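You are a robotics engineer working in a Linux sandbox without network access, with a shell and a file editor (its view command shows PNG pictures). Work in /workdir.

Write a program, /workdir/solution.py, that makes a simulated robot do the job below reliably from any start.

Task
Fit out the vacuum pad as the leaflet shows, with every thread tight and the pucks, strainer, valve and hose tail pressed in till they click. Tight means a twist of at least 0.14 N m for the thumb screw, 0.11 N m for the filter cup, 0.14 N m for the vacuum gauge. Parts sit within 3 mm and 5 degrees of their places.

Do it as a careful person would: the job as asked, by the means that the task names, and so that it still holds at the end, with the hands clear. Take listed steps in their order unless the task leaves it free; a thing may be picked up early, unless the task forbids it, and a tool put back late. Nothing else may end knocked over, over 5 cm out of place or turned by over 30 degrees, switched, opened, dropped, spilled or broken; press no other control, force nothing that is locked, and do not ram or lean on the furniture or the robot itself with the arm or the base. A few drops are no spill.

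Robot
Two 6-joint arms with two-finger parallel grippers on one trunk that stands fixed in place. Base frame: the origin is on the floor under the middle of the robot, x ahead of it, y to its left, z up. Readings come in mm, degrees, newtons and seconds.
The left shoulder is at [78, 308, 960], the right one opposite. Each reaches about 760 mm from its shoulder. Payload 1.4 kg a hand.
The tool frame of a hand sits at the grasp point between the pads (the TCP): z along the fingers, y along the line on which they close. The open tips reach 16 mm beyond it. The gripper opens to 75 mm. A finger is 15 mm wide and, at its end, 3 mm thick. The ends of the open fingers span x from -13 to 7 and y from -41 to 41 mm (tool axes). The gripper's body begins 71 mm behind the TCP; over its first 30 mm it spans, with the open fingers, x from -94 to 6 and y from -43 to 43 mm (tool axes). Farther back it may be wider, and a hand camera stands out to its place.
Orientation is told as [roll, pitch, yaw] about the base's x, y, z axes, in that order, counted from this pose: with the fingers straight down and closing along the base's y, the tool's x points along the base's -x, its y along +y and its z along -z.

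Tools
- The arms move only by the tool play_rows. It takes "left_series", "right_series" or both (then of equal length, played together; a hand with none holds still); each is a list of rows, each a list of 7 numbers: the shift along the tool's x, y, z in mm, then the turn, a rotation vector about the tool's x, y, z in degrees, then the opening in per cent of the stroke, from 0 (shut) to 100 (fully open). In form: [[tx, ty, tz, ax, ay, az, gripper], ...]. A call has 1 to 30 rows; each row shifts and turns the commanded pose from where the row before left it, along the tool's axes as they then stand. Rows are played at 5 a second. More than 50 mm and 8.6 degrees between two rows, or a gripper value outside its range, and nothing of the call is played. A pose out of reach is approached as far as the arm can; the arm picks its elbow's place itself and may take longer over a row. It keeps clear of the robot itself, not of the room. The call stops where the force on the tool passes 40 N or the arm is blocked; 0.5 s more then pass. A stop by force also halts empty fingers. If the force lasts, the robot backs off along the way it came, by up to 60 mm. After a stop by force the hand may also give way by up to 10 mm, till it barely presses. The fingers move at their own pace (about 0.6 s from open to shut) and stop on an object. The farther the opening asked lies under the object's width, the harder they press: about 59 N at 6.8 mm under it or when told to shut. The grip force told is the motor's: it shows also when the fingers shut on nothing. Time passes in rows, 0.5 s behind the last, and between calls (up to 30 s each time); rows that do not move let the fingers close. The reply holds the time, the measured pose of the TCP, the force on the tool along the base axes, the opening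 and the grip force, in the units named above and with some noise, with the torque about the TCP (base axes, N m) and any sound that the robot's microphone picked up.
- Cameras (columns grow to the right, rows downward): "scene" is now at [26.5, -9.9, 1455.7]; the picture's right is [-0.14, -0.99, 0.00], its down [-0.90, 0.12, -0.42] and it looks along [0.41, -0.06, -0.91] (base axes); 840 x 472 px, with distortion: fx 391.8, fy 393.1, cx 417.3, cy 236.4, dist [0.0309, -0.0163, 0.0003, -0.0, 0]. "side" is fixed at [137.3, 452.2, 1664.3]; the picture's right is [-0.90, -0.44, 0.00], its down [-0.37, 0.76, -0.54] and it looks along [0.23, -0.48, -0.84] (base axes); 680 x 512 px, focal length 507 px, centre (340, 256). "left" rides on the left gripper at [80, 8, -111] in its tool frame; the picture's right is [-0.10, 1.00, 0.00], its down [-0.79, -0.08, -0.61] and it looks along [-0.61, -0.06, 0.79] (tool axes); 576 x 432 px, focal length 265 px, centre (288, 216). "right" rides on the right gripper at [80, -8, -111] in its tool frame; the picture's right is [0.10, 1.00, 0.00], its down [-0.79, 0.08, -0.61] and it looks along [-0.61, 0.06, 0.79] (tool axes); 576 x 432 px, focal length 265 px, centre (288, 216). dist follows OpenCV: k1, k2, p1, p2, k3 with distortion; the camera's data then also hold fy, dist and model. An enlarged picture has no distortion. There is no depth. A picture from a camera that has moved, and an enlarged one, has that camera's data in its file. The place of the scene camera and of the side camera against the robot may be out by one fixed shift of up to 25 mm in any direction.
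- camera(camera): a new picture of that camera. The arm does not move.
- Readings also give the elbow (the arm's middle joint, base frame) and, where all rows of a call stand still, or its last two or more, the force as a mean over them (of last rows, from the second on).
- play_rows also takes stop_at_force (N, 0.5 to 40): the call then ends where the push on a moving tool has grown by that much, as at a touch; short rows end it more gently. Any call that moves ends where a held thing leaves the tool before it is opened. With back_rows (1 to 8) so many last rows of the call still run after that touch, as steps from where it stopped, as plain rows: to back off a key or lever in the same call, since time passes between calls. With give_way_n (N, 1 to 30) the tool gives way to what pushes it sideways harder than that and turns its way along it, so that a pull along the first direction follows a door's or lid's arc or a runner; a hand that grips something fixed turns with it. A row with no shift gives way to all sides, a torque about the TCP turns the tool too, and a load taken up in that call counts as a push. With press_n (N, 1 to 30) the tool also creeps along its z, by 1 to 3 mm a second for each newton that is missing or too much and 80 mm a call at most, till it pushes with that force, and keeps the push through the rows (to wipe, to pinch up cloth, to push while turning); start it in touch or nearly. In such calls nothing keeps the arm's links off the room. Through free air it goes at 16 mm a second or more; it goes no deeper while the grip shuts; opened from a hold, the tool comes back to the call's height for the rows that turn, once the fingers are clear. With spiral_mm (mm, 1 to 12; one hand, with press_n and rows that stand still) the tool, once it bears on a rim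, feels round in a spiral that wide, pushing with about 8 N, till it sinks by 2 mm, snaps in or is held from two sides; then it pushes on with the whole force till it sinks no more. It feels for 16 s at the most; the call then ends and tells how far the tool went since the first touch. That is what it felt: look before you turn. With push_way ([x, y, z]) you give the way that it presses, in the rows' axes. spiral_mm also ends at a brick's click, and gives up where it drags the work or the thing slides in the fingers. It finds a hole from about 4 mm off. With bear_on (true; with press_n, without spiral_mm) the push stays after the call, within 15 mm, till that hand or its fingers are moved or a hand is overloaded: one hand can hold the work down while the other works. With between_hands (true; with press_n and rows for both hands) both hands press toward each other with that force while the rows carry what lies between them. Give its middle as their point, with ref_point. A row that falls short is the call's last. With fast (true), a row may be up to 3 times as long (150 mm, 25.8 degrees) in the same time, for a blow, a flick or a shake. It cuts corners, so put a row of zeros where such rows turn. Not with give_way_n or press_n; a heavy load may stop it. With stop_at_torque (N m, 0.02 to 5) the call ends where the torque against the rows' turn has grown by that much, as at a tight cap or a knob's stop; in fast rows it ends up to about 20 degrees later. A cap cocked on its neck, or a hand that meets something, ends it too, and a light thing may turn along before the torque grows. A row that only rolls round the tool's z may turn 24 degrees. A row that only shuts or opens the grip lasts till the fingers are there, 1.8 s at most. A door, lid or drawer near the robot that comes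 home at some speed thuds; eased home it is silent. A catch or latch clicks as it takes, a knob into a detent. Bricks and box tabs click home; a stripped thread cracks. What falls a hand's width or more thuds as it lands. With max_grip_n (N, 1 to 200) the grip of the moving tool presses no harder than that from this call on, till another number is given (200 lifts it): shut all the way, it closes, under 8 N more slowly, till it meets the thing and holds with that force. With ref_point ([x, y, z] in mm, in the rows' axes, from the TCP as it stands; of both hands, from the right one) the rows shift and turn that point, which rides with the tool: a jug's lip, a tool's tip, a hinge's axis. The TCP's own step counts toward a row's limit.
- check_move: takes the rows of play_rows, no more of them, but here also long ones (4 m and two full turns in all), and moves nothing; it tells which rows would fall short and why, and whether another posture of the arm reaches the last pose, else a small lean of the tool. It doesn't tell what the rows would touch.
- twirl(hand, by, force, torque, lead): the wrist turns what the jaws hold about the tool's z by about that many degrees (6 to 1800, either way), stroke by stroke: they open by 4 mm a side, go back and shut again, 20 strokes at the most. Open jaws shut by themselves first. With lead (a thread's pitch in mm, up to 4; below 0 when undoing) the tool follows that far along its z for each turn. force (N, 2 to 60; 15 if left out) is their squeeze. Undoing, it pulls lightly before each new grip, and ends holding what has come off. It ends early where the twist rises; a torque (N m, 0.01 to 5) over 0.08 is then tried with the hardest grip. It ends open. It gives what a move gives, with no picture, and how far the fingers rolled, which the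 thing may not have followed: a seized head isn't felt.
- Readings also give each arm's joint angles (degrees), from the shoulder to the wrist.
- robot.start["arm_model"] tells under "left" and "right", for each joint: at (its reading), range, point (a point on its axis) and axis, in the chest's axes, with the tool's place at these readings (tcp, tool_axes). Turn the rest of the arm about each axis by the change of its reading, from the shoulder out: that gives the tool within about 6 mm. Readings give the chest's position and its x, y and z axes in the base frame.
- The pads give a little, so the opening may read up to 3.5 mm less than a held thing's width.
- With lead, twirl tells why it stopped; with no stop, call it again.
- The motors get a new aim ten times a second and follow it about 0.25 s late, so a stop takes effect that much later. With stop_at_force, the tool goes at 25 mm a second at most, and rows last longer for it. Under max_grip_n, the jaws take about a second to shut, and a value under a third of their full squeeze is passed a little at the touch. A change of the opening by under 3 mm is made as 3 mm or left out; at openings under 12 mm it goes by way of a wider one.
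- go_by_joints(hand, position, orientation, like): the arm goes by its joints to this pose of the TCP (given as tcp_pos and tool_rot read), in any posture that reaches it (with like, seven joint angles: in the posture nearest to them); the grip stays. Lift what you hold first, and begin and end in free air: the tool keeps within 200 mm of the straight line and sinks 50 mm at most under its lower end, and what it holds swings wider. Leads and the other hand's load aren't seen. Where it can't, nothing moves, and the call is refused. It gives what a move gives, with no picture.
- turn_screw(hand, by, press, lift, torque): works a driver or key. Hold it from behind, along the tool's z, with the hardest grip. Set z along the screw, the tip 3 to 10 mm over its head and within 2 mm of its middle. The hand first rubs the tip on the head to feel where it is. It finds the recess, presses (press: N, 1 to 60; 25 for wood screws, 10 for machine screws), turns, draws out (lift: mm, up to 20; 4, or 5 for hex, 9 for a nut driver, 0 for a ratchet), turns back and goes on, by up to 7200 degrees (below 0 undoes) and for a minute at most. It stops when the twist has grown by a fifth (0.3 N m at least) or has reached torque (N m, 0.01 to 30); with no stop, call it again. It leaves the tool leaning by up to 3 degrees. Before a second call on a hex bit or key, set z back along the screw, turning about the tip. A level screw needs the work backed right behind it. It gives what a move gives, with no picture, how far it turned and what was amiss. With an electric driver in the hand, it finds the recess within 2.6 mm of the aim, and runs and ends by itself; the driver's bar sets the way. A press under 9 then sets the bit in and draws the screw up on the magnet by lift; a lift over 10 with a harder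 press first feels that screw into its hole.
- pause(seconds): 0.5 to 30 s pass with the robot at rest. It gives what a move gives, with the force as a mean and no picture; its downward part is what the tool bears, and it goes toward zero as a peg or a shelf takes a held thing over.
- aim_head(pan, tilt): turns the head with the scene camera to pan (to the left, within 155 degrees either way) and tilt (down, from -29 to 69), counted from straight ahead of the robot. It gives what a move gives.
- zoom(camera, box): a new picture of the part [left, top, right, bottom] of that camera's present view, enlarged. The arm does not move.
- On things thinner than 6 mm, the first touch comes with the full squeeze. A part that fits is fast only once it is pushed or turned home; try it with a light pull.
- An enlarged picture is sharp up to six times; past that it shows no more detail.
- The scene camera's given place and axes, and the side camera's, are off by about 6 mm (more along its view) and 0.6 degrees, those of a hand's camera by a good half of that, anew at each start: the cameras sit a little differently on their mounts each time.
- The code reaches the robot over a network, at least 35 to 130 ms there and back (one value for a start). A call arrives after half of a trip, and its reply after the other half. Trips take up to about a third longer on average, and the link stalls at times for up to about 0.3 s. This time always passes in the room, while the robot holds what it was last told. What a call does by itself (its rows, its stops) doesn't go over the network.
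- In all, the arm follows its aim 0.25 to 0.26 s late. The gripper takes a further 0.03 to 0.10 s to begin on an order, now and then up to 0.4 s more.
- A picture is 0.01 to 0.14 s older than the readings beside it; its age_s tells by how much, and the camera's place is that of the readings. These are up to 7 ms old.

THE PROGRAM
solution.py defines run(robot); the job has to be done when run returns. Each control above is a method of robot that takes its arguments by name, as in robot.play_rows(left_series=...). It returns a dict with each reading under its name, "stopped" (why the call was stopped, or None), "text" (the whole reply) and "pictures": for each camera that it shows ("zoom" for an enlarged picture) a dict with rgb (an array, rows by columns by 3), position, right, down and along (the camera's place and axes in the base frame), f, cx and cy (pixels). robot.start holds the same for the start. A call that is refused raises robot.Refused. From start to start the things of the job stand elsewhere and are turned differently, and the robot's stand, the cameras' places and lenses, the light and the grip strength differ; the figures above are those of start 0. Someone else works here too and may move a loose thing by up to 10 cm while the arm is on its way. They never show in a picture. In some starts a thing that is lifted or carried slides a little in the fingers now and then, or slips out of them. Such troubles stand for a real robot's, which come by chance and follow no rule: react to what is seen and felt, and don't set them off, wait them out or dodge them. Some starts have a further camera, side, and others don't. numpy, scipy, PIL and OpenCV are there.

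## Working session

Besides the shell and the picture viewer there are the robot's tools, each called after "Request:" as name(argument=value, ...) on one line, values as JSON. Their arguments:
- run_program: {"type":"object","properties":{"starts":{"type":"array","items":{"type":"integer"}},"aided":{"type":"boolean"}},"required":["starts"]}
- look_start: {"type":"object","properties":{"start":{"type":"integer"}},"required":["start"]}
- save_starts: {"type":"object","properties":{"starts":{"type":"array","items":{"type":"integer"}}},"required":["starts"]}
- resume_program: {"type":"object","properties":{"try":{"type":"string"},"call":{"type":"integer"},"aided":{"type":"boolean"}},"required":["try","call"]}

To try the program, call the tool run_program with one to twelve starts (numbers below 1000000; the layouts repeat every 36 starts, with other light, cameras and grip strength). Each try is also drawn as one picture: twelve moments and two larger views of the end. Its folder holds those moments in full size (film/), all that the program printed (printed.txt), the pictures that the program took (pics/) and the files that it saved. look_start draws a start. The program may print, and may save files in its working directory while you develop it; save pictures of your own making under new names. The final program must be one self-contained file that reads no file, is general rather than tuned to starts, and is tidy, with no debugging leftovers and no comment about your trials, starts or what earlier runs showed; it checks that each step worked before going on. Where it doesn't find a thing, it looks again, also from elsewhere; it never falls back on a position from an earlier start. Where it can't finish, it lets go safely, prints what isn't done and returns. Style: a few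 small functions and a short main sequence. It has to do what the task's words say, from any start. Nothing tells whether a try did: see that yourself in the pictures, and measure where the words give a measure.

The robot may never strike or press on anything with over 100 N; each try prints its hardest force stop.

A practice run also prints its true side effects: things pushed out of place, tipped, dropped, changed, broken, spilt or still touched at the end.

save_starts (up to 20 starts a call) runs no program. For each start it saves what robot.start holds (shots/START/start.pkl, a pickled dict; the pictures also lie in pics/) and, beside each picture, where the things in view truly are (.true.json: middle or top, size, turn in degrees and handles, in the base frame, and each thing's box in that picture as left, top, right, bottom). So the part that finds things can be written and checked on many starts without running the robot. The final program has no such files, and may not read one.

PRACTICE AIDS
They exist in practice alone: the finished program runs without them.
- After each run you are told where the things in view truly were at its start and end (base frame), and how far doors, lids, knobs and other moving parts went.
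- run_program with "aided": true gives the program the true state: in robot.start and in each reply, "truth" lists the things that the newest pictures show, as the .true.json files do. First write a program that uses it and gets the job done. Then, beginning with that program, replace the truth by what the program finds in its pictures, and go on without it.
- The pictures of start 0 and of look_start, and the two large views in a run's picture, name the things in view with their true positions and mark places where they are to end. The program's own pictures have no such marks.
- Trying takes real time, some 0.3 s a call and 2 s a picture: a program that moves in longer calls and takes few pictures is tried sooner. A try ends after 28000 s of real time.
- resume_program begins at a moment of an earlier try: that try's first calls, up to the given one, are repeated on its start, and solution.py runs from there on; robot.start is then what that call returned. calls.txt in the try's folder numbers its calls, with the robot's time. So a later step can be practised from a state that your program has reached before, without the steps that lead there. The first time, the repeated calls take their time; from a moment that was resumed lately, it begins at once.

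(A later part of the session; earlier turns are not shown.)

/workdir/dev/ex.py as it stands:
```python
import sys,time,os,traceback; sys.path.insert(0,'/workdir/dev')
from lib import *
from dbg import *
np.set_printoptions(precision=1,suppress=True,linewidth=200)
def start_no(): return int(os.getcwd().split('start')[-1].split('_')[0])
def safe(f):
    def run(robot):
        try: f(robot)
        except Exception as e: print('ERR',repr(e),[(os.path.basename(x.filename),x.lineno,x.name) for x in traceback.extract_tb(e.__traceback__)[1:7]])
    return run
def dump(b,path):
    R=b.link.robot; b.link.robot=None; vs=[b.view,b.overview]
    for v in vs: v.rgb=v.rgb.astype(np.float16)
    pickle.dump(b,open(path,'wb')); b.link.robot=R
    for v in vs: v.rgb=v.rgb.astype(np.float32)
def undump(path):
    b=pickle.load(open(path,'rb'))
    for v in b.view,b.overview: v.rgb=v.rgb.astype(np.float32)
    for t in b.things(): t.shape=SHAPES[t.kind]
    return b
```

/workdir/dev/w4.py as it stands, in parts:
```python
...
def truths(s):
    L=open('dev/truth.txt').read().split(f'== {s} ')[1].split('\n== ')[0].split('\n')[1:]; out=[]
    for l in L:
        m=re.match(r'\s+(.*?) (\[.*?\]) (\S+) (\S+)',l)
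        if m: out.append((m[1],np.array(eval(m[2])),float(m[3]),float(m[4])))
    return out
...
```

```bash
cd /workdir; cat dev/ex_old.py; cat dev/dbg.py dev/w1.py dev/w3.py dev/w4.py mont.py
```

```text
import sys,time; sys.path.insert(0,'/workdir/dev')
from lib import *
from dbg import *
np.set_printoptions(precision=2,suppress=True,linewidth=200)
def park(h):
    h.go(h.truly(pose([150,-480*h.side,1000],DOWN)))
def survey(link):
    link.call('aim_head',pan=0,tilt=56)
    raw=view_of(link.call('camera',camera='scene')['pictures']['scene'])
    o=view_of(link.zoom('scene',raw.centre,raw.size[0],raw.size)); T=spot_pad(o)
    mid=carry(T,np.array([14,-48,-37.]))
    u=raw.project(mid+np.array([[x,y,0] for x in (-250,300) for y in (-540,540)])); lo=np.maximum(u.min(0),0);hi=np.minimum(u.max(0),raw.size)
    ext=raw.size*raw.focal/1500; n=np.ceil((hi-lo-8)/(ext-8)).astype(int)
    tiles=[view_of(link.zoom('scene',np.array([x,y]),ext[0],raw.size)) for y in np.linspace(lo[1]+ext[1]/2,hi[1]-ext[1]/2,n[1]) for x in np.linspace(lo[0]+ext[0]/2,hi[0]-ext[0]/2,n[0])]
    v=stitch(tiles,o,1500); v.white=plate_white(v,T)
    pad=refine(v,Thing('pad',T),radius=14,angles=(.5,.5,2),depth=16,spread=(10,1)); pad=refine(v,pad,radius=4,angles=(.2,.2,.5),depth=4,spread=(10,1))
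    L=about(v.eye,swing(pad.T[:3,2],Z)); v=View(v.rgb,L@v.C,v.focal,v.centre,v.white); pad.T=L@pad.T
    o=View(o.rgb,v.C,o.focal,o.centre,v.white)
    print('pad',pad.middle(),pad.quality,n)
    return v,o,pad
BODY=np.vstack([carry(t.T,t.shape.corners) for t in gripper(np.eye(4),75)])
def views(h,point,pad,count,dist=(190,250),tilt=25,low=60):
    rng=np.random.default_rng(0); n=3000
    R=turn(rng.uniform(-1,1,(n,3))*[tilt,tilt,0])@turn(Z,rng.uniform(-180,180,n))@pose(axes=DOWN)
    aim=h.mount[:3,3]+rng.uniform(*dist,(n,1))*(h.mount[:3,:3]@unit(np.array([0,-.3,1])))
    T=pose(point)@R@pose(-aim); q,m=inverse(h.side,T); P=carry(T,BODY)
    ok=(m>6)&(P[...,2].min(1)>pad.T[2,3]+low)&((P[...,0]-(P[...,2]-740)*.55).max(1)<pad.middle()[0]+160)
    T,q=T[ok],q[ok]; pick=[norm(q-h.joints(),axis=1).argmin()]
    for _ in range(count-1): pick.append(np.min([norm((q-q[i])*[2,1,1,1,1.5,.6],axis=1) for i in pick],0).argmax())
    order=[pick.pop(0)]
    while pick: order.append(pick.pop(int(np.argmin([abs(q[i]-q[order[-1]]).max() for i in pick]))))
    return T[order]
def joints_to(h,T): h.go(T); h.play([h.aim])
def calibrate(h,pad,count=9):
    for n,T in enumerate(views(h,pad.middle()+18*Z,pad,count)):
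        joints_to(h,T); v=h.look(); seen=Thing('pad',pad.T); v.white=plate_white(v,pad.T)
        if n<4: seen=locate(v,'pad',scatter(seen,v,6,20,40),40,h.fingers())
        seen=refine(v,seen,h.fingers(),10,2,5,(10,10))
        if seen.quality>.6: h.learn(h.read_pose(),pad.T@inv(seen.T)@v.C); h.white=200*unit(plate_white(v,seen.T))*3**.5
        print(' cal',round(seen.quality,2),seen.middle()-pad.middle(),end=';')
    print('\n',h.errors)

import json,glob,os
def start_no(): return int(os.getcwd().split('start')[-1].split('_')[0])
class W: pass
def setup(robot):
    w=W(); R=Log(robot,False); link=Link(R); w.H={k:Hand(link,k) for k in SIDES}; w.link=link
    for h in w.H.values(): park(h)
    v,o,w.pad=survey(link); w.z0=w.pad.T[2,3]-37; m=w.pad.middle()*[1,1,0]+w.z0*Z
    w.B=[find_fixture(v,k+' board',m-285*SIDES[k]*Y,[w.pad]) for k in SIDES]
    w.leaf=find_fixture(o,'leaflet',(w.B[0].T[:3,3]+w.B[1].T[:3,3])/2+185*X,[w.pad])
    for h in w.H.values():
        h.white=plate_white(v,w.pad.T); calibrate(h,w.pad); park(h)
    w.v=v; w.parts={}
    return w
def save(w,name):
    R=w.link.robot; w.link.robot=None; pickle.dump(w,open(f'/workdir/dev/ck/{name}.pkl','wb')); w.link.robot=R
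    print('checkpoint',name,'after call',R.n,'t',w.link.reply['time'])
def load(robot,name):
    w=pickle.load(open(f'/workdir/dev/ck/{name}.pkl','rb')); w.link.robot=Log(robot,False)
    if 'left_tcp_pos' in robot.start: w.link.reply=robot.start
    for h in w.H.values():
        if not hasattr(h,'aim'): h.aim=h.read_pose(); h.load=0
    return w
def txt(r):
    keep=[l for l in r['text'].split('\n') if not l.startswith(('left_','right_','chest','head','time','stopped','right joints','left joints')) and l.strip()]
    return ' | '.join(keep)
SH=[]
def shot(view,things,label='',crop=None,up=.75):
    im=overlay(view,things,crop=crop,up=up); cv2.putText(im,label,(2,12),0,.45,(255,255,0),1,cv2.LINE_AA); SH.append(im); sheet(SH,4 if crop is None else 6)
def grip(h,width,force=200): return h.grip(width,force)
def settle(h,T,n=0): h.settle(T); return gap(h.pose(),T)
def truth(w,p,padtruth=(430,-90)):
    return np.array(p,float)+(w.pad.middle()-[*padtruth,758.5])
def best_yaw(h,Ts):
    m=np.minimum(inverse(h.side,h.as_read(Ts))[1],inverse(h.side,h.as_read(pose(50*Z)@Ts))[1]); return m
def fetch(h,th,g,width,others,force=200,up=45,ang=(3,3,3),spread=(4,3),slack=16):
    grip(h,min(75,width+slack),force); over(h,pose(up*Z)@th.T@g)
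    v=h.look(th.middle(),th.shape.radius+12); o=h.fingers()+others
    t2=refine(v,th,o,10,ang,2,spread); print('seen',th.kind,round(t2.quality,2),t2.middle()-th.middle(),angle_between(t2.T[:3,2],Z).round(1))
    if ang[2]==0: t2.T=pose(t2.T[:3,3])@swing(th.T[:3,2],t2.T[:3,2])@pose(axes=th.T[:3,:3])
    h.line(pose(14*Z)@t2.T@g,rest=1); e=settle(h,t2.T@g); 
    r=grip(h,0,force); h.load=4.6*(th.kind=='manifold'); print(' grip',h.reading('grip_width'),end='')
    inhand=inv(h.pose())@t2.T; inhand[1,3]-= (carry(inhand,g[:3,3]))[1]
    r=h.line(pose(45*Z)@h.pose(),pace=25,rest=1)
    held=Thing(th.kind,h.pose()@inhand); v=h.look(held.middle(),held.shape.radius+8); T0=held.T
    q,_=fit(held,[v],h.fingers(),spread=(1.5,3)); print(' held',round(q,2),gap(T0,held.T),r['stopped'] or ''); shot(v,[held],'held')
    return inv(h.pose())@held.T
def both(h,w,kind,inhand,others=(),half=110,label=''):
    held=Thing(kind,h.pose()@inhand); v=h.look(held.middle(),half); T0=held.T
    pad=refine(v,Thing('pad',w.pad.T),h.fingers()+[held]+list(others),8,(0,0,.6),0,(3,3,1.5,.3,.3,.7)); q2,_=fit(held,[v],h.fingers(),spread=(.7,1.5),reaches=(1.5,1,.6,.4))
    print(' both',round(pad.quality,2),gap(w.pad.T,pad.T),round(q2,2),'in pad',gap(pad.T,held.T))
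    if label: shot(v,[pad,held],label)
    return pad,inv(h.pose())@held.T
def still(h,n,**k):
    return h.play([h.aim]*n,**k)
def way(h,d): return (h.pose()[:3,:3].T@d).tolist()
def state(h,r,tag=''):
    print(' ',tag,'t',r['time'],h.pose()[:3,3],'F',h.reading('ft_force'),'Tq',h.reading('ft_torque'),'w',h.reading('grip_width'),'stop',r['stopped'],txt(r))

def over(h,T,z=880):
    P=h.pose()
    if P[2,3]<z-8: h.line(pose((z-P[2,3])*Z)@P)
    U=pose(max(0,z-T[2,3])*Z)@T; joints_to(h,U); h.line(T,pace=30,rest=2)
def round_grasp(h,Ts,zc,kz,tilt=0,prefer=None):
    gs=np.array([pose([0,0,zc])@turn(Z,a)@turn(Y,tilt)@pose(axes=DOWN)@pose([0,0,-kz]) for a in range(0,360,10)])
    m=best_yaw(h,Ts@gs)
    if prefer is not None: m=np.where(m>8,-abs(inverse(h.side,h.as_read(Ts@gs))[0][:,5]-prefer),-999+m)
    return gs[m.argmax()]
def release(h,width,up=45):
    grip(h,width); h.load=0; return h.line(pose(up*Z)@h.pose(),pace=25,rest=2)
def peg(h,w,kind,ih,goal,tip,others,prefer=0,label='',sym=range(0,360,10),sink=6,push=2.5):
    g=inv(ih); Ts=np.array([goal@turn(Z,a)@g for a in sym]); q,m=inverse(h.side,h.as_read(w.pad.T@Ts)); m2=best_yaw(h,w.pad.T@Ts)
    k=np.where(m2>8,-abs(q[:,5]-prefer),-999+m2).argmax(); G=goal@turn(Z,sym[k])
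    at=lambda z: w.pad.T@pose(z*Z)@G@inv(ih)
    over(h,at(tip+10)); w.pad,ih=both(h,w,kind,ih,others,80,label); rng=np.random.default_rng(0)
    for n in range(15):
        off=pose(rng.normal(size=3)*[1,1,0]*min(1.2,.15*n)); h.settle(off@at(tip+2),.8); e0=gap(w.pad.T@G,h.pose()@ih)
        h.line(off@at(tip-sink),2,push=-push*Z,rest=2); e=gap(w.pad.T@G,h.pose()@ih); print('  peck',e0[:3],e,h.reading('ft_force'))
        if e[2]<tip-3: break
    return ih,G
def spin(h,P,point,angle,drop=0,**k):
    n=int(abs(angle)/15)+1; s=np.arange(1,n+1)/n; k['fast']=True
    T=pose(-drop*s[:,None]*Z)@pose(point)@turn(Z,angle*s)@pose(-point)@P
    return h.follow(T,**k),T[-1]
def safe(f):
    def run(robot):
        import traceback
        try: f(robot)
        except Exception as e: print('ERR',repr(e),[(os.path.basename(x.filename),x.lineno,x.name) for x in traceback.extract_tb(e.__traceback__)[1:6]])
    return run
def check(h,w,th,others=(),label='',half=None):
    v=h.look(th.middle(),half or 70); w.pad=refine(v,Thing('pad',w.pad.T),h.fingers()+[th]+list(others),8,(0,0,.6),0,(3,3,1.5,.3,.3,.7))
    t=refine(v,th,h.fingers(),5,(1,1,1),1,(1.5,2)); print(' check',th.kind,round(w.pad.quality,2),round(t.quality,2),gap(w.pad.T,t.T))
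    if label: shot(v,[t,w.pad],label)
    return t

def manifold(w):
    h=w.H['right']; p=truth(w,[509,-434,778]); p[2]=w.z0+18+20
    th=locate(w.v,'manifold',pose(p)@turn(Z,np.arange(-40,-20,4))@pose(-SHAPES['manifold'].middle),20,spread=FLAT)
    g=pose([18,0,17])@turn(Z,0)@turn(Y,-15)@pose(axes=DOWN)@pose([0,0,-8])
    for _ in range(3):
        ih=fetch(h,th,g,36,[],ang=(1,1,2),spread=(3,3,1,.5,.5,3))
        if h.reading('grip_width')>30: break
    pre=lambda y,z: w.pad.T@pose([0,-109+y,-17+z])@inv(ih)
    over(h,pre(-18,14),900)
    w.pad,ih=both(h,w,'manifold',ih)
    for n in range(6):
        h.settle(pre(-15,1)); h.line(pre(-15,0),push=-1.5*Z)
        r=h.line(pre(0,0),2,push=-1.5*Z+1.5*w.pad.T[:3,1],rest=2); e=gap(w.pad.T,h.pose()@ih); print(e,h.reading('ft_force'))
        if e[1]>-117: break
    h.line(h.pose()); r=release(h,56); w.man=check(h,w,Thing('manifold',w.pad.T@pose([0,-109,-17])),half=100)
def thread(h,w,kind,ih,G,width,forces,others,rise=2):
    P=w.pad.T@G@pose(rise*Z)@inv(ih); c=(w.pad.T@G)[:3,3]; first=True
    for k,f in enumerate(forces):
        if not first: h.settle(P,1.5)
        first=False; grip(h,0,f)
        r,Q=spin(h,P,c,-190,push=-3*Z); h.play([h.aim]*3); print(' ',f,h.reading('grip_width'),h.reading('ft_torque')[2],round(gap(Q,h.pose())[5],1),round(gap(w.pad.T@G,h.pose()@ih)[2],1),txt(r),r['stopped'] or '',end=';')
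        h.line(h.pose(),rest=0); grip(h,width+9); spin(h,Q,c,190)
        if k%4==3: check(h,w,Thing(kind,w.pad.T@G@pose(rise*Z)),others,'',50)
    print(); release(h,width+9)
def press(h,w,kind,ih,G,forces=(4,8,12,16,22,28)):
    P=h.pose()
    for f in forces:
        r=h.follow(P[None],-f*Z,rest=3); print(' ',f,h.reading('ft_force')[2],round(gap(w.pad.T@G,h.pose()@ih)[2],1),txt(r),r['stopped'] or '',end=';')
    h.follow(P[None]); print()
def lay(h,w,kind,ih,goal,O,label):
    # goal frame: strip x along, +y is the outer wall
    L=SHAPES[kind].corners[:,0].max()
    opts=[turn(Z,a) for a in (0,180)]; S=opts[int(np.argmax([best_yaw(h,w.pad.T@goal@s@inv(ih)) for s in opts]))]
    def at(x,y,z,roll,pitch):
        c=[L,6,-6.5]; return w.pad.T@goal@pose([x,y,z])@about(c,turn(Y,pitch)@turn(X,-roll))@S@inv(ih)
    def rep(tag): print('  ',tag,gap(w.pad.T@goal,h.pose()@ih@inv(S)),h.reading('ft_force'))
    over(h,at(-4,-3,20,12,2.5)); w.pad,ih=both(h,w,kind,ih,O,100,label); ex,ey=(w.pad.T@goal)[:3,:2].T
    h.settle(at(-4,-3,8,12,2.5)); rep('above')
    h.line(at(-4,-3,2,12,2.5),2); rep('in')
    h.line(at(1,-3,2,12,2.5),1.5,push=1.5*ex,rest=2); rep('end')
    h.follow(np.array([at(1,-3,2,12,p) for p in (2,1.5,1,.5,0)]),push=1.5*ex-Z,rest=1); rep('flat')
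    h.line(at(.5,1,2,12,0),1.5,push=.7*ex+1.5*ey-Z,rest=2); rep('wall')
    h.follow(np.array([at(.5,1,2-k/4,12-1.5*k,0) for k in range(9)]),push=1.5*ey-2*Z,rest=2); rep('rolled')
    h.line(at(0,.5,0,0,0),push=-5*Z,rest=2); rep('pressed'); h.line(h.pose()); release(h,20)
    return check(h,w,Thing(kind,w.pad.T@goal),O,label,100)

def peck(h,w,kind,ih,goal,tip,others,sym=range(0,360,10),prefer=0,label=''):
    g=inv(ih); Ts=np.array([goal@turn(Z,a)@g for a in sym]); q,m=inverse(h.side,h.as_read(w.pad.T@Ts)); m2=best_yaw(h,w.pad.T@Ts)
    k=np.where(m2>8,-abs(q[:,5]-prefer),-999+m2).argmax(); G=goal@turn(Z,sym[k]); rng=np.random.default_rng(1)
    at=lambda x,y,z: w.pad.T@pose([x,y,z])@G@inv(ih); e=lambda: carry(inv(w.pad.T)@h.pose()@ih,-tip*Z)-goal[:3,3]
    over(h,at(0,0,tip+10))
    for n in range(24):
        if n%6==0:
            h.line(at(0,0,tip+8)); w.pad,ih=both(h,w,kind,ih,others,80,label); h.line(at(0,0,tip+4))
        o=rng.normal(size=2)*min(1.3,.25*n)
        h.follow(np.array([at(*o,tip+4)]*2+[at(*o,tip+1),at(*o,tip-2),at(*o,tip-5)]),rest=1); print('   peck',o,e(),h.reading('ft_force')[2])
        if e()[2]<-3: break
    return ih,G
def drag(h,w,dx,y=-25):
    T=w.pad.T@pose([-85.5,y,-3.5])@turn(Z,90)@pose(axes=DOWN)@pose([0,0,-16])
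    if best_yaw(h,T)<best_yaw(h,T@turn(Z,180)): T=T@turn(Z,180)
    grip(h,17); over(h,pose(25*Z)@T); h.settle(pose(7*Z)@T); h.line(T,2,push=-2*Z); state(h,grip(h,0,40),'grip'); P=h.pose()
    for f in (2,4,6,8,10):
        r=h.follow(P[None],-f*X,rest=2); print(f,h.pose()[:3,3]-P[:3,3],h.reading('ft_force'))
        if h.pose()[0,3]<P[0,3]-4: break
    r=h.line(pose(-dx*X)@P,6,push=-f*X); state(h,r,'dragged'); print(gap(P,h.pose())); D=h.pose()[:3,3]-P[:3,3]; h.line(h.pose()); release(h,17,80)
    v=h.look(); old=w.pad.T; w.pad=refine(v,Thing('pad',pose(D*[1,1,0])@w.pad.T),h.fingers(),20,(0,0,10),0,FLAT); w.pad=refine(v,w.pad,h.fingers(),5,(0,0,1),0,FLAT); print('pad',w.pad.quality,gap(old,w.pad.T)); shot(v,[w.pad],'drag')

def strokes(h,w,P,c,span,width,force,count,torque,depth):
    # P: tool pose at the start of a stroke
    n=int(span/20)+1; T=lambda a: pose(c)@turn(Z,a)@pose(-c)@P
    for k in range(count):
        a0=gap(P,h.pose())[5]; a0=a0+360*(a0<-30); m=int(a0/24)+1
        back=T(-a0*(1-np.arange(1,m+1)/m)); fwd=T(-span*np.arange(1,n+1)/n)
        A=h.lead(np.concatenate([back,fwd]),np.array([[0,0,0]]*m+[[0,0,-2.5]]*n)); here=h.aim
        h.play(np.concatenate([[here],A[:m]]),[width+9]*(m+1),fast=True); e0=gap(P,h.pose())
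        r=h.play(np.concatenate([A[m-1:m],A[m:]]),[0]*(n+1),fast=True,max_grip_n=force,stop_at_torque=torque)
        a=gap(P,h.pose())[5]%360; print('  ',k,r['time'],e0[:3],round(a),h.reading('grip_width'),h.reading('ft_torque')[2],round(depth(),1),txt(r),r['stopped'] or '')
        if r['stopped']: return True
def torque_test(h,w,P,c,width,levels):
    T=lambda a: pose(c)@turn(Z,a)@pose(-c)@P
    h.line(h.pose(),rest=0); grip(h,width+9); a0=gap(P,h.pose())[5]%360; h.follow(T(-a0*np.linspace(.9,0,10)),fast=True); h.settle(P); grip(h,0,200); h.play([h.aim]*2)
    for tq in levels:
        a0=gap(P,h.pose())[5]; A=h.aim
        r=h.play(A@turn(Z,np.arange(1,26)*1.5),stop_at_torque=tq); a1=gap(P,h.pose())[5]; t1=h.reading('ft_torque')[2]; r2=h.play([h.aim]*4)
        print('  tq',tq,round(a0,1),round(a1,1),t1,'|',round(gap(P,h.pose())[5],1),h.reading('ft_torque')[2],h.reading('grip_width'),txt(r),(r['stopped'] or '')[:60],txt(r2))
        if a1>150 or a1<-20: break
    h.line(h.pose(),rest=0); release(h,width+9)
def start_pose(h,w,Tpart,zc,kz,j7):
    gs=np.array([pose([0,0,zc])@turn(Z,a)@pose(axes=DOWN)@pose([0,0,-kz]) for a in range(0,360,5)]); q,m=inverse(h.side,h.as_read(Tpart@gs))
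    return Tpart@gs[np.where(m>3,abs(q[:,5]-j7),999).argmin()]
import numpy as np, cv2, pickle
def overlay(view, things, others=(), crop=None, up=1, img=None, col=(255,0,255)):
    im=np.clip(view.rgb if img is None else img,0,255).astype(np.uint8)
    if crop is None: lo=np.zeros(2,int); hi=view.size
    else:
        c=view.project(crop[0]); r=crop[1]*view.scale(crop[0]); lo=np.clip(c-r,0,view.size-2).astype(int); hi=np.clip(c+r,lo+2,view.size).astype(int)
    im=np.ascontiguousarray(im[lo[1]:hi[1],lo[0]:hi[0]])
    if up>20: up=up/max(im.shape[:2])
    im=cv2.resize(im,None,fx=up,fy=up,interpolation=cv2.INTER_CUBIC)
    for t in things:
        px=view.edges(t,[o for o in others if o is not t])[2]
        for u in (px-lo+.5)*up-.5:
            if 0<=u[0]<im.shape[1]-1 and 0<=u[1]<im.shape[0]-1: im[int(u[1]+.5),int(u[0]+.5)]=col
    return im
def sheet(ims,cols,out='/workdir/pics/m.png',labels=None):
    H=max(i.shape[0] for i in ims);W=max(i.shape[1] for i in ims);rows=(len(ims)+cols-1)//cols
    m=np.zeros((rows*H,min(cols,len(ims))*W,3),np.uint8)
    for k,i in enumerate(ims):
        y,x=k//cols*H,k%cols*W; m[y:y+i.shape[0],x:x+i.shape[1]]=i
        if labels: cv2.putText(m,labels[k],(x+2,y+12),0,.42,(255,255,0),1,cv2.LINE_AA)
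    cv2.imwrite(out,m[...,::-1])
class Log:
    def __init__(s,robot,keep=True): s.r=robot;s.log=[];s.start=robot.start;s.Refused=robot.Refused;s.keep=keep;s.n=0
    def __getattr__(s,n):
        def f(**k):
            s.n+=1
            try: r=getattr(s.r,n)(**k)
            except s.r.Refused as e:
                print('refused',n,e); raise
            if s.keep: s.log.append((n,k,r))
            return r
        return f
    def save(s): pickle.dump((s.start,s.log),open('log.pkl','wb'))
from ex import *
import json,glob
from PIL import Image
def pic(f):
    d=json.load(open(f[:-4]+'.json')); d['rgb']=np.array(Image.open(f).convert('RGB')); return d
if __name__=='__main__':
  for s in map(int,sys.argv[1:]):
    b=undump(f'dev/ck/b{s}.pkl')
    for h in b.hands:
        out=[]
        for f in sorted(glob.glob(f'runs/031_start{s}/pics/*_{h.name}.png'))[:9]:
            if f.endswith(f'000_{h.name}.png'): continue
            v=view_of(pic(f)); v.white=plate_white(v,b.pad.T); fing=gripper(v.C@inv(h.mount),75)[:2]; t0=time.time()
            turns=turn(np.array(list(itertools.product(range(-12,13,4),range(-12,13,4),(-5,0,5))))@v.C[:3,:3].T)
            t=locate(v,'pad',about(v.eye,turns)@b.pad.T,10,fing); t=refine(v,t,fing,12,3,12,(10,10))
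            out.append('%.2f %d'%(t.quality,norm(t.middle()-b.pad.middle())))
        print(s,h.name,out,round(time.time()-t0,1))
from ex import *
ims=[];lab=[]
for s in map(int,sys.argv[2:]):
    b=undump(f'dev/ck/b{s}.pkl'); t0=time.process_time(); b.loose=[]; b.find_parts(b.view); v=b.view; print(s,round(time.process_time()-t0,1),end='; '); dump(b,f'dev/ck/d{s}.pkl')
    for kind,p in PARTS.items():
        ts=[t for t in b.loose if t.kind==kind]
        for i in range(p.count):
            if i>=len(ts): ims.append(np.zeros((5,5,3),np.uint8)); lab.append('none'); continue
            th=ts[i]; ims.append(overlay(v,[th],crop=(th.middle(),th.shape.radius+4),up=104)); lab.append('%d %d %d'%(100*th.quality,angle_between(th.T[:3,2],Z),th.middle()[2]-b.table))
    lab[-18]=f'#{s} '+lab[-18]
sheet(ims,18,out=sys.argv[1],labels=lab)
from ex import *
import re
def truths(s):
    L=open('dev/truth.txt').read().split(f'== {s} ')[1].split('\n== ')[0].split('\n')[1:]; out=[]
    for l in L:
        m=re.match(r'\s+(.*?) (\[.*?\]) (\S+) (\S+)',l)
        if m: out.append((m[1],np.array(eval(m[2])),float(m[3]),float(m[4])))
    return out
def placed(b,s):
    tr=truths(s); f=lambda n:[t for t in tr if t[0]==n][0]; p=f('vacuum pad'); d=b.boards[0].T[:3,3]-b.boards[1].T[:3,3]; R=turn(Z,np.degrees(np.arctan2(-d[0],d[1])))
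    return [(n,b.pad.middle()+carry(R,q-p[1]),a,t) for n,q,a,t in tr]
if __name__=='__main__':
  ims=[]
  for s,name in ((0,'filter cup'),(9,'filter cup'),(2,'filter cup'),(0,'filter cartridge'),(10,'filter cartridge'),(14,'filter cartridge')):
    b=undump(f'dev/ck/b{s}.pkl'); p=[q for n,q,_,_ in placed(b,s) if n==name][0]; v,_=patch(b.view,p,42,.28); t=tones(v)
    g=lambda x,lo,hi: cv2.applyColorMap(np.clip((x-lo)/(hi-lo)*255,0,255).astype(np.uint8),cv2.COLORMAP_TURBO)[...,::-1]
    ims.append(np.vstack([np.clip(v.rgb,0,255).astype(np.uint8),g(t[...,1],-.2,.6),g(t[...,2],-.05,.25)]))
  sheet(ims,6)
import sys
from PIL import Image, ImageDraw
def mont(files,out,cols=3,w=None,label=True):
    ims=[Image.open(f).convert('RGB') for f in files]
    if w: ims=[i.resize((w,int(i.height*w/i.width)),Image.LANCZOS) for i in ims]
    W=max(i.width for i in ims);H=max(i.height for i in ims)
    rows=(len(ims)+cols-1)//cols
    m=Image.new('RGB',(W*min(cols,len(ims)),H*rows))
    for k,i in enumerate(ims):
        if label: ImageDraw.Draw(i).text((3,3),files[k].split('/')[-1],fill=(255,0,255))
        m.paste(i,(W*(k%cols),H*(k//cols)))
    m.save(out)
if __name__=='__main__':
    mont(sys.argv[3:],'/workdir/pics/m.png',int(sys.argv[1]),int(sys.argv[2]) or None)
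```

View /workdir/start0/pics/000_scene.png

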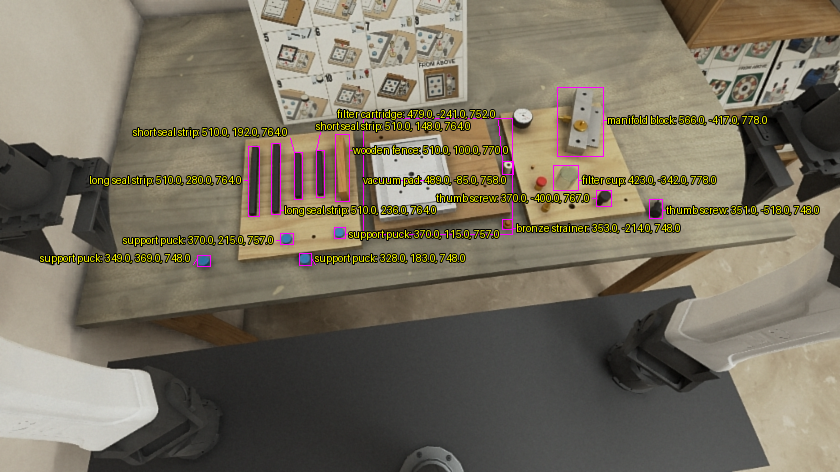

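```bash
cd /workdir && head -20 dev/truth.txt; python3 - <<'E'
import sys; sys.path.insert(0,'dev')
from w4 import *
for s in range(24):
    tr=truths(s); p=[t for t in tr if t[0]=='vacuum pad'][0]
    out=[]
    for n,q,a,t in tr:
        if n=='vacuum pad': continue
        k={'wooden fence':'F','manifold block':'M','long seal strip':'L','short seal strip':'S','filter cup':'cup','filter cartridge':'car','thumb screw':'scr','support puck':'p','bronze strainer':'str'}.get(n,n)
        if k in 'FMLS' or k in('cup','car'): out.append('%s(%d,%d,%d %d/%d)'%(k,q[0],q[1],q[2]-740,a,t) if (abs(t)>2 or q[2]<750 or k in'FM') else '')
    print(s,'pad',p[1][:2].astype(int),int(p[2]),' '.join(o for o in out if o))
E
```

```text
== 0 ['scene', 'right', 'left', 'side'] [0.1, -0.0, 960.0] [285.4, 425.4, 963.5] [234.0, -492.9, 987.5] [-7.8, 65.3]
   bronze strainer [353.0, -214.0, 748.0] -6.0 180 [740.0, 756.0] [19.0, 19.0, 16.0] 
   filter cartridge [479.0, -241.0, 752.0] -74.0 0 [740.0, 764.0] [18.0, 18.0, 24.0] 
   filter cup [423.0, -342.0, 778.0] 87.0 0 [758.0, 798.0] [36.0, 36.0, 40.0] 
   long seal strip [510.0, 236.0, 764.0] -90.0 0 [758.0, 771.0] [12.0, 162.0, 13.0] 
   long seal strip [510.0, 280.0, 764.0] -90.0 0 [758.0, 771.0] [12.0, 162.0, 13.0] 
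   manifold block [566.0, -417.0, 778.0] -113.0 0 [758.0, 799.0] [94.0, 164.0, 41.0] 
   short seal strip [510.0, 148.0, 764.0] -90.0 0 [758.0, 771.0] [12.0, 106.0, 13.0] 
   short seal strip [510.0, 192.0, 764.0] -90.0 0 [758.0, 771.0] [12.0, 106.0, 13.0] 
   support puck [328.0, 183.0, 748.0] 171.0 0 [740.0, 757.0] [20.0, 20.0, 17.0] 
   support puck [349.0, 369.0, 748.0] 54.0 0 [740.0, 757.0] [20.0, 20.0, 17.0] 
   support puck [370.0, 115.0, 757.0] -90.0 0 [749.0, 766.0] [20.0, 20.0, 17.0] 
   support puck [370.0, 215.0, 757.0] -90.0 0 [749.0, 766.0] [20.0, 20.0, 17.0] 
   thumb screw [351.0, -518.0, 748.0] -82.0 78 [730.0, 766.0] [22.0, 22.0, 46.0] 
   thumb screw [370.0, -400.0, 767.0] -90.0 0 [744.0, 790.0] [22.0, 22.0, 46.0] 
   vacuum pad [489.0, -85.0, 758.0] -89.0 0 [740.0, 777.0] [270.0, 240.0, 37.0] 
   wooden fence [510.0, 100.0, 770.0] 0.0 0 [746.0, 794.0] [140.0, 16.0, 48.0] 
== 1 ['scene', 'right', 'left', 'side'] [-0.1, 0.1, 960.0] [309.8, 248.3, 1014.4] [291.2, -423.0, 964.8] [22.6, 67.1]
   bronze strainer [420.0, -145.0, 758.0] -90.0 0 [750.0, 766.0]  
   filter cartridge [453.0, -142.0, 770.0] 97.0 0 [758.0, 782.0]  
0 pad [489 -85] -89 M(566,-417,38 -113/0) F(510,100,30 0/0)
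1 pad [530 110] -90 M(560,-211,38 -90/0) S(428,266,6 92/0) F(560,300,30 0/0)
2 pad [471 -39] -87 L(501,367,17 104/34) M(501,-380,38 -180/0) F(296,325,24 83/0)
3 pad [530 -40] -90 car(410,-192,9 0/90) M(628,-371,38 178/0) F(560,150,30 0/0)
4 pad [430 -90] -90 M(481,-510,34 3/10) S(276,302,20 -130/18) F(460,100,30 0/0)
5 pad [430  10] -90 M(532,-321,38 -169/0) F(460,200,30 0/0)
6 pad [521 -84] -89 car(500,-237,9 2/90) M(592,-422,38 98/0) S(383,326,6 -60/90) F(560,100,30 0/0)
7 pad [461 -81] -92 L(278,178,6 -178/0) M(460,-411,38 -90/0) F(460,100,30 0/0)
8 pad [430 -90] -90 M(509,-434,38 -122/0) F(460,100,30 0/0)
9 pad [380 -40] -90 cup(207,-214,18 57/90) M(411,-441,38 19/12) F(410,150,30 0/0)
10 pad [553 -81] 176 L(540,318,6 88/0) M(581,-496,36 57/16) F(560,100,30 0/0)
11 pad [485  -3] -90 M(568,-330,38 -156/0) F(510,200,30 0/0)
12 pad [430 -40] -90 M(530,-406,38 -140/0) F(460,150,30 0/0)
13 pad [406 -88] -85 L(507,323,6 162/90) M(420,-492,38 -22/12) F(410,100,30 0/0)
14 pad [480 -40] -90 L(514,388,6 87/180) M(476,-428,38 -176/0) F(510,150,30 0/0)
15 pad [480 -40] -90 car(402,-191,9 -175/90) M(583,-429,38 -85/0) F(510,150,30 0/0)
16 pad [517  14] -91 M(542,-361,38 -84/0) F(560,200,30 0/0)
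17 pad [430 -40] -90 M(461,-412,38 -21/0) F(460,150,30 0/0)
18 pad [457 -97] -93 M(552,-493,37 -144/13) F(522,100,30 0/0)
19 pad [480 -40] -90 M(553,-427,38 37/0) F(510,150,30 0/0)
20 pad [423 -31] -88 L(489,385,6 54/90) M(460,-361,38 -90/0) F(474,161,30 2/0)
21 pad [430 -90] -90 M(522,-450,38 44/0) F(460,100,30 0/0)
22 pad [422 -48] -92 M(510,-407,38 -91/0) S(460,373,21 20/16) F(453,154,30 2/0)
23 pad [427 -40] -88 M(442,-452,34 -90/18) F(460,150,30 0/0)
```

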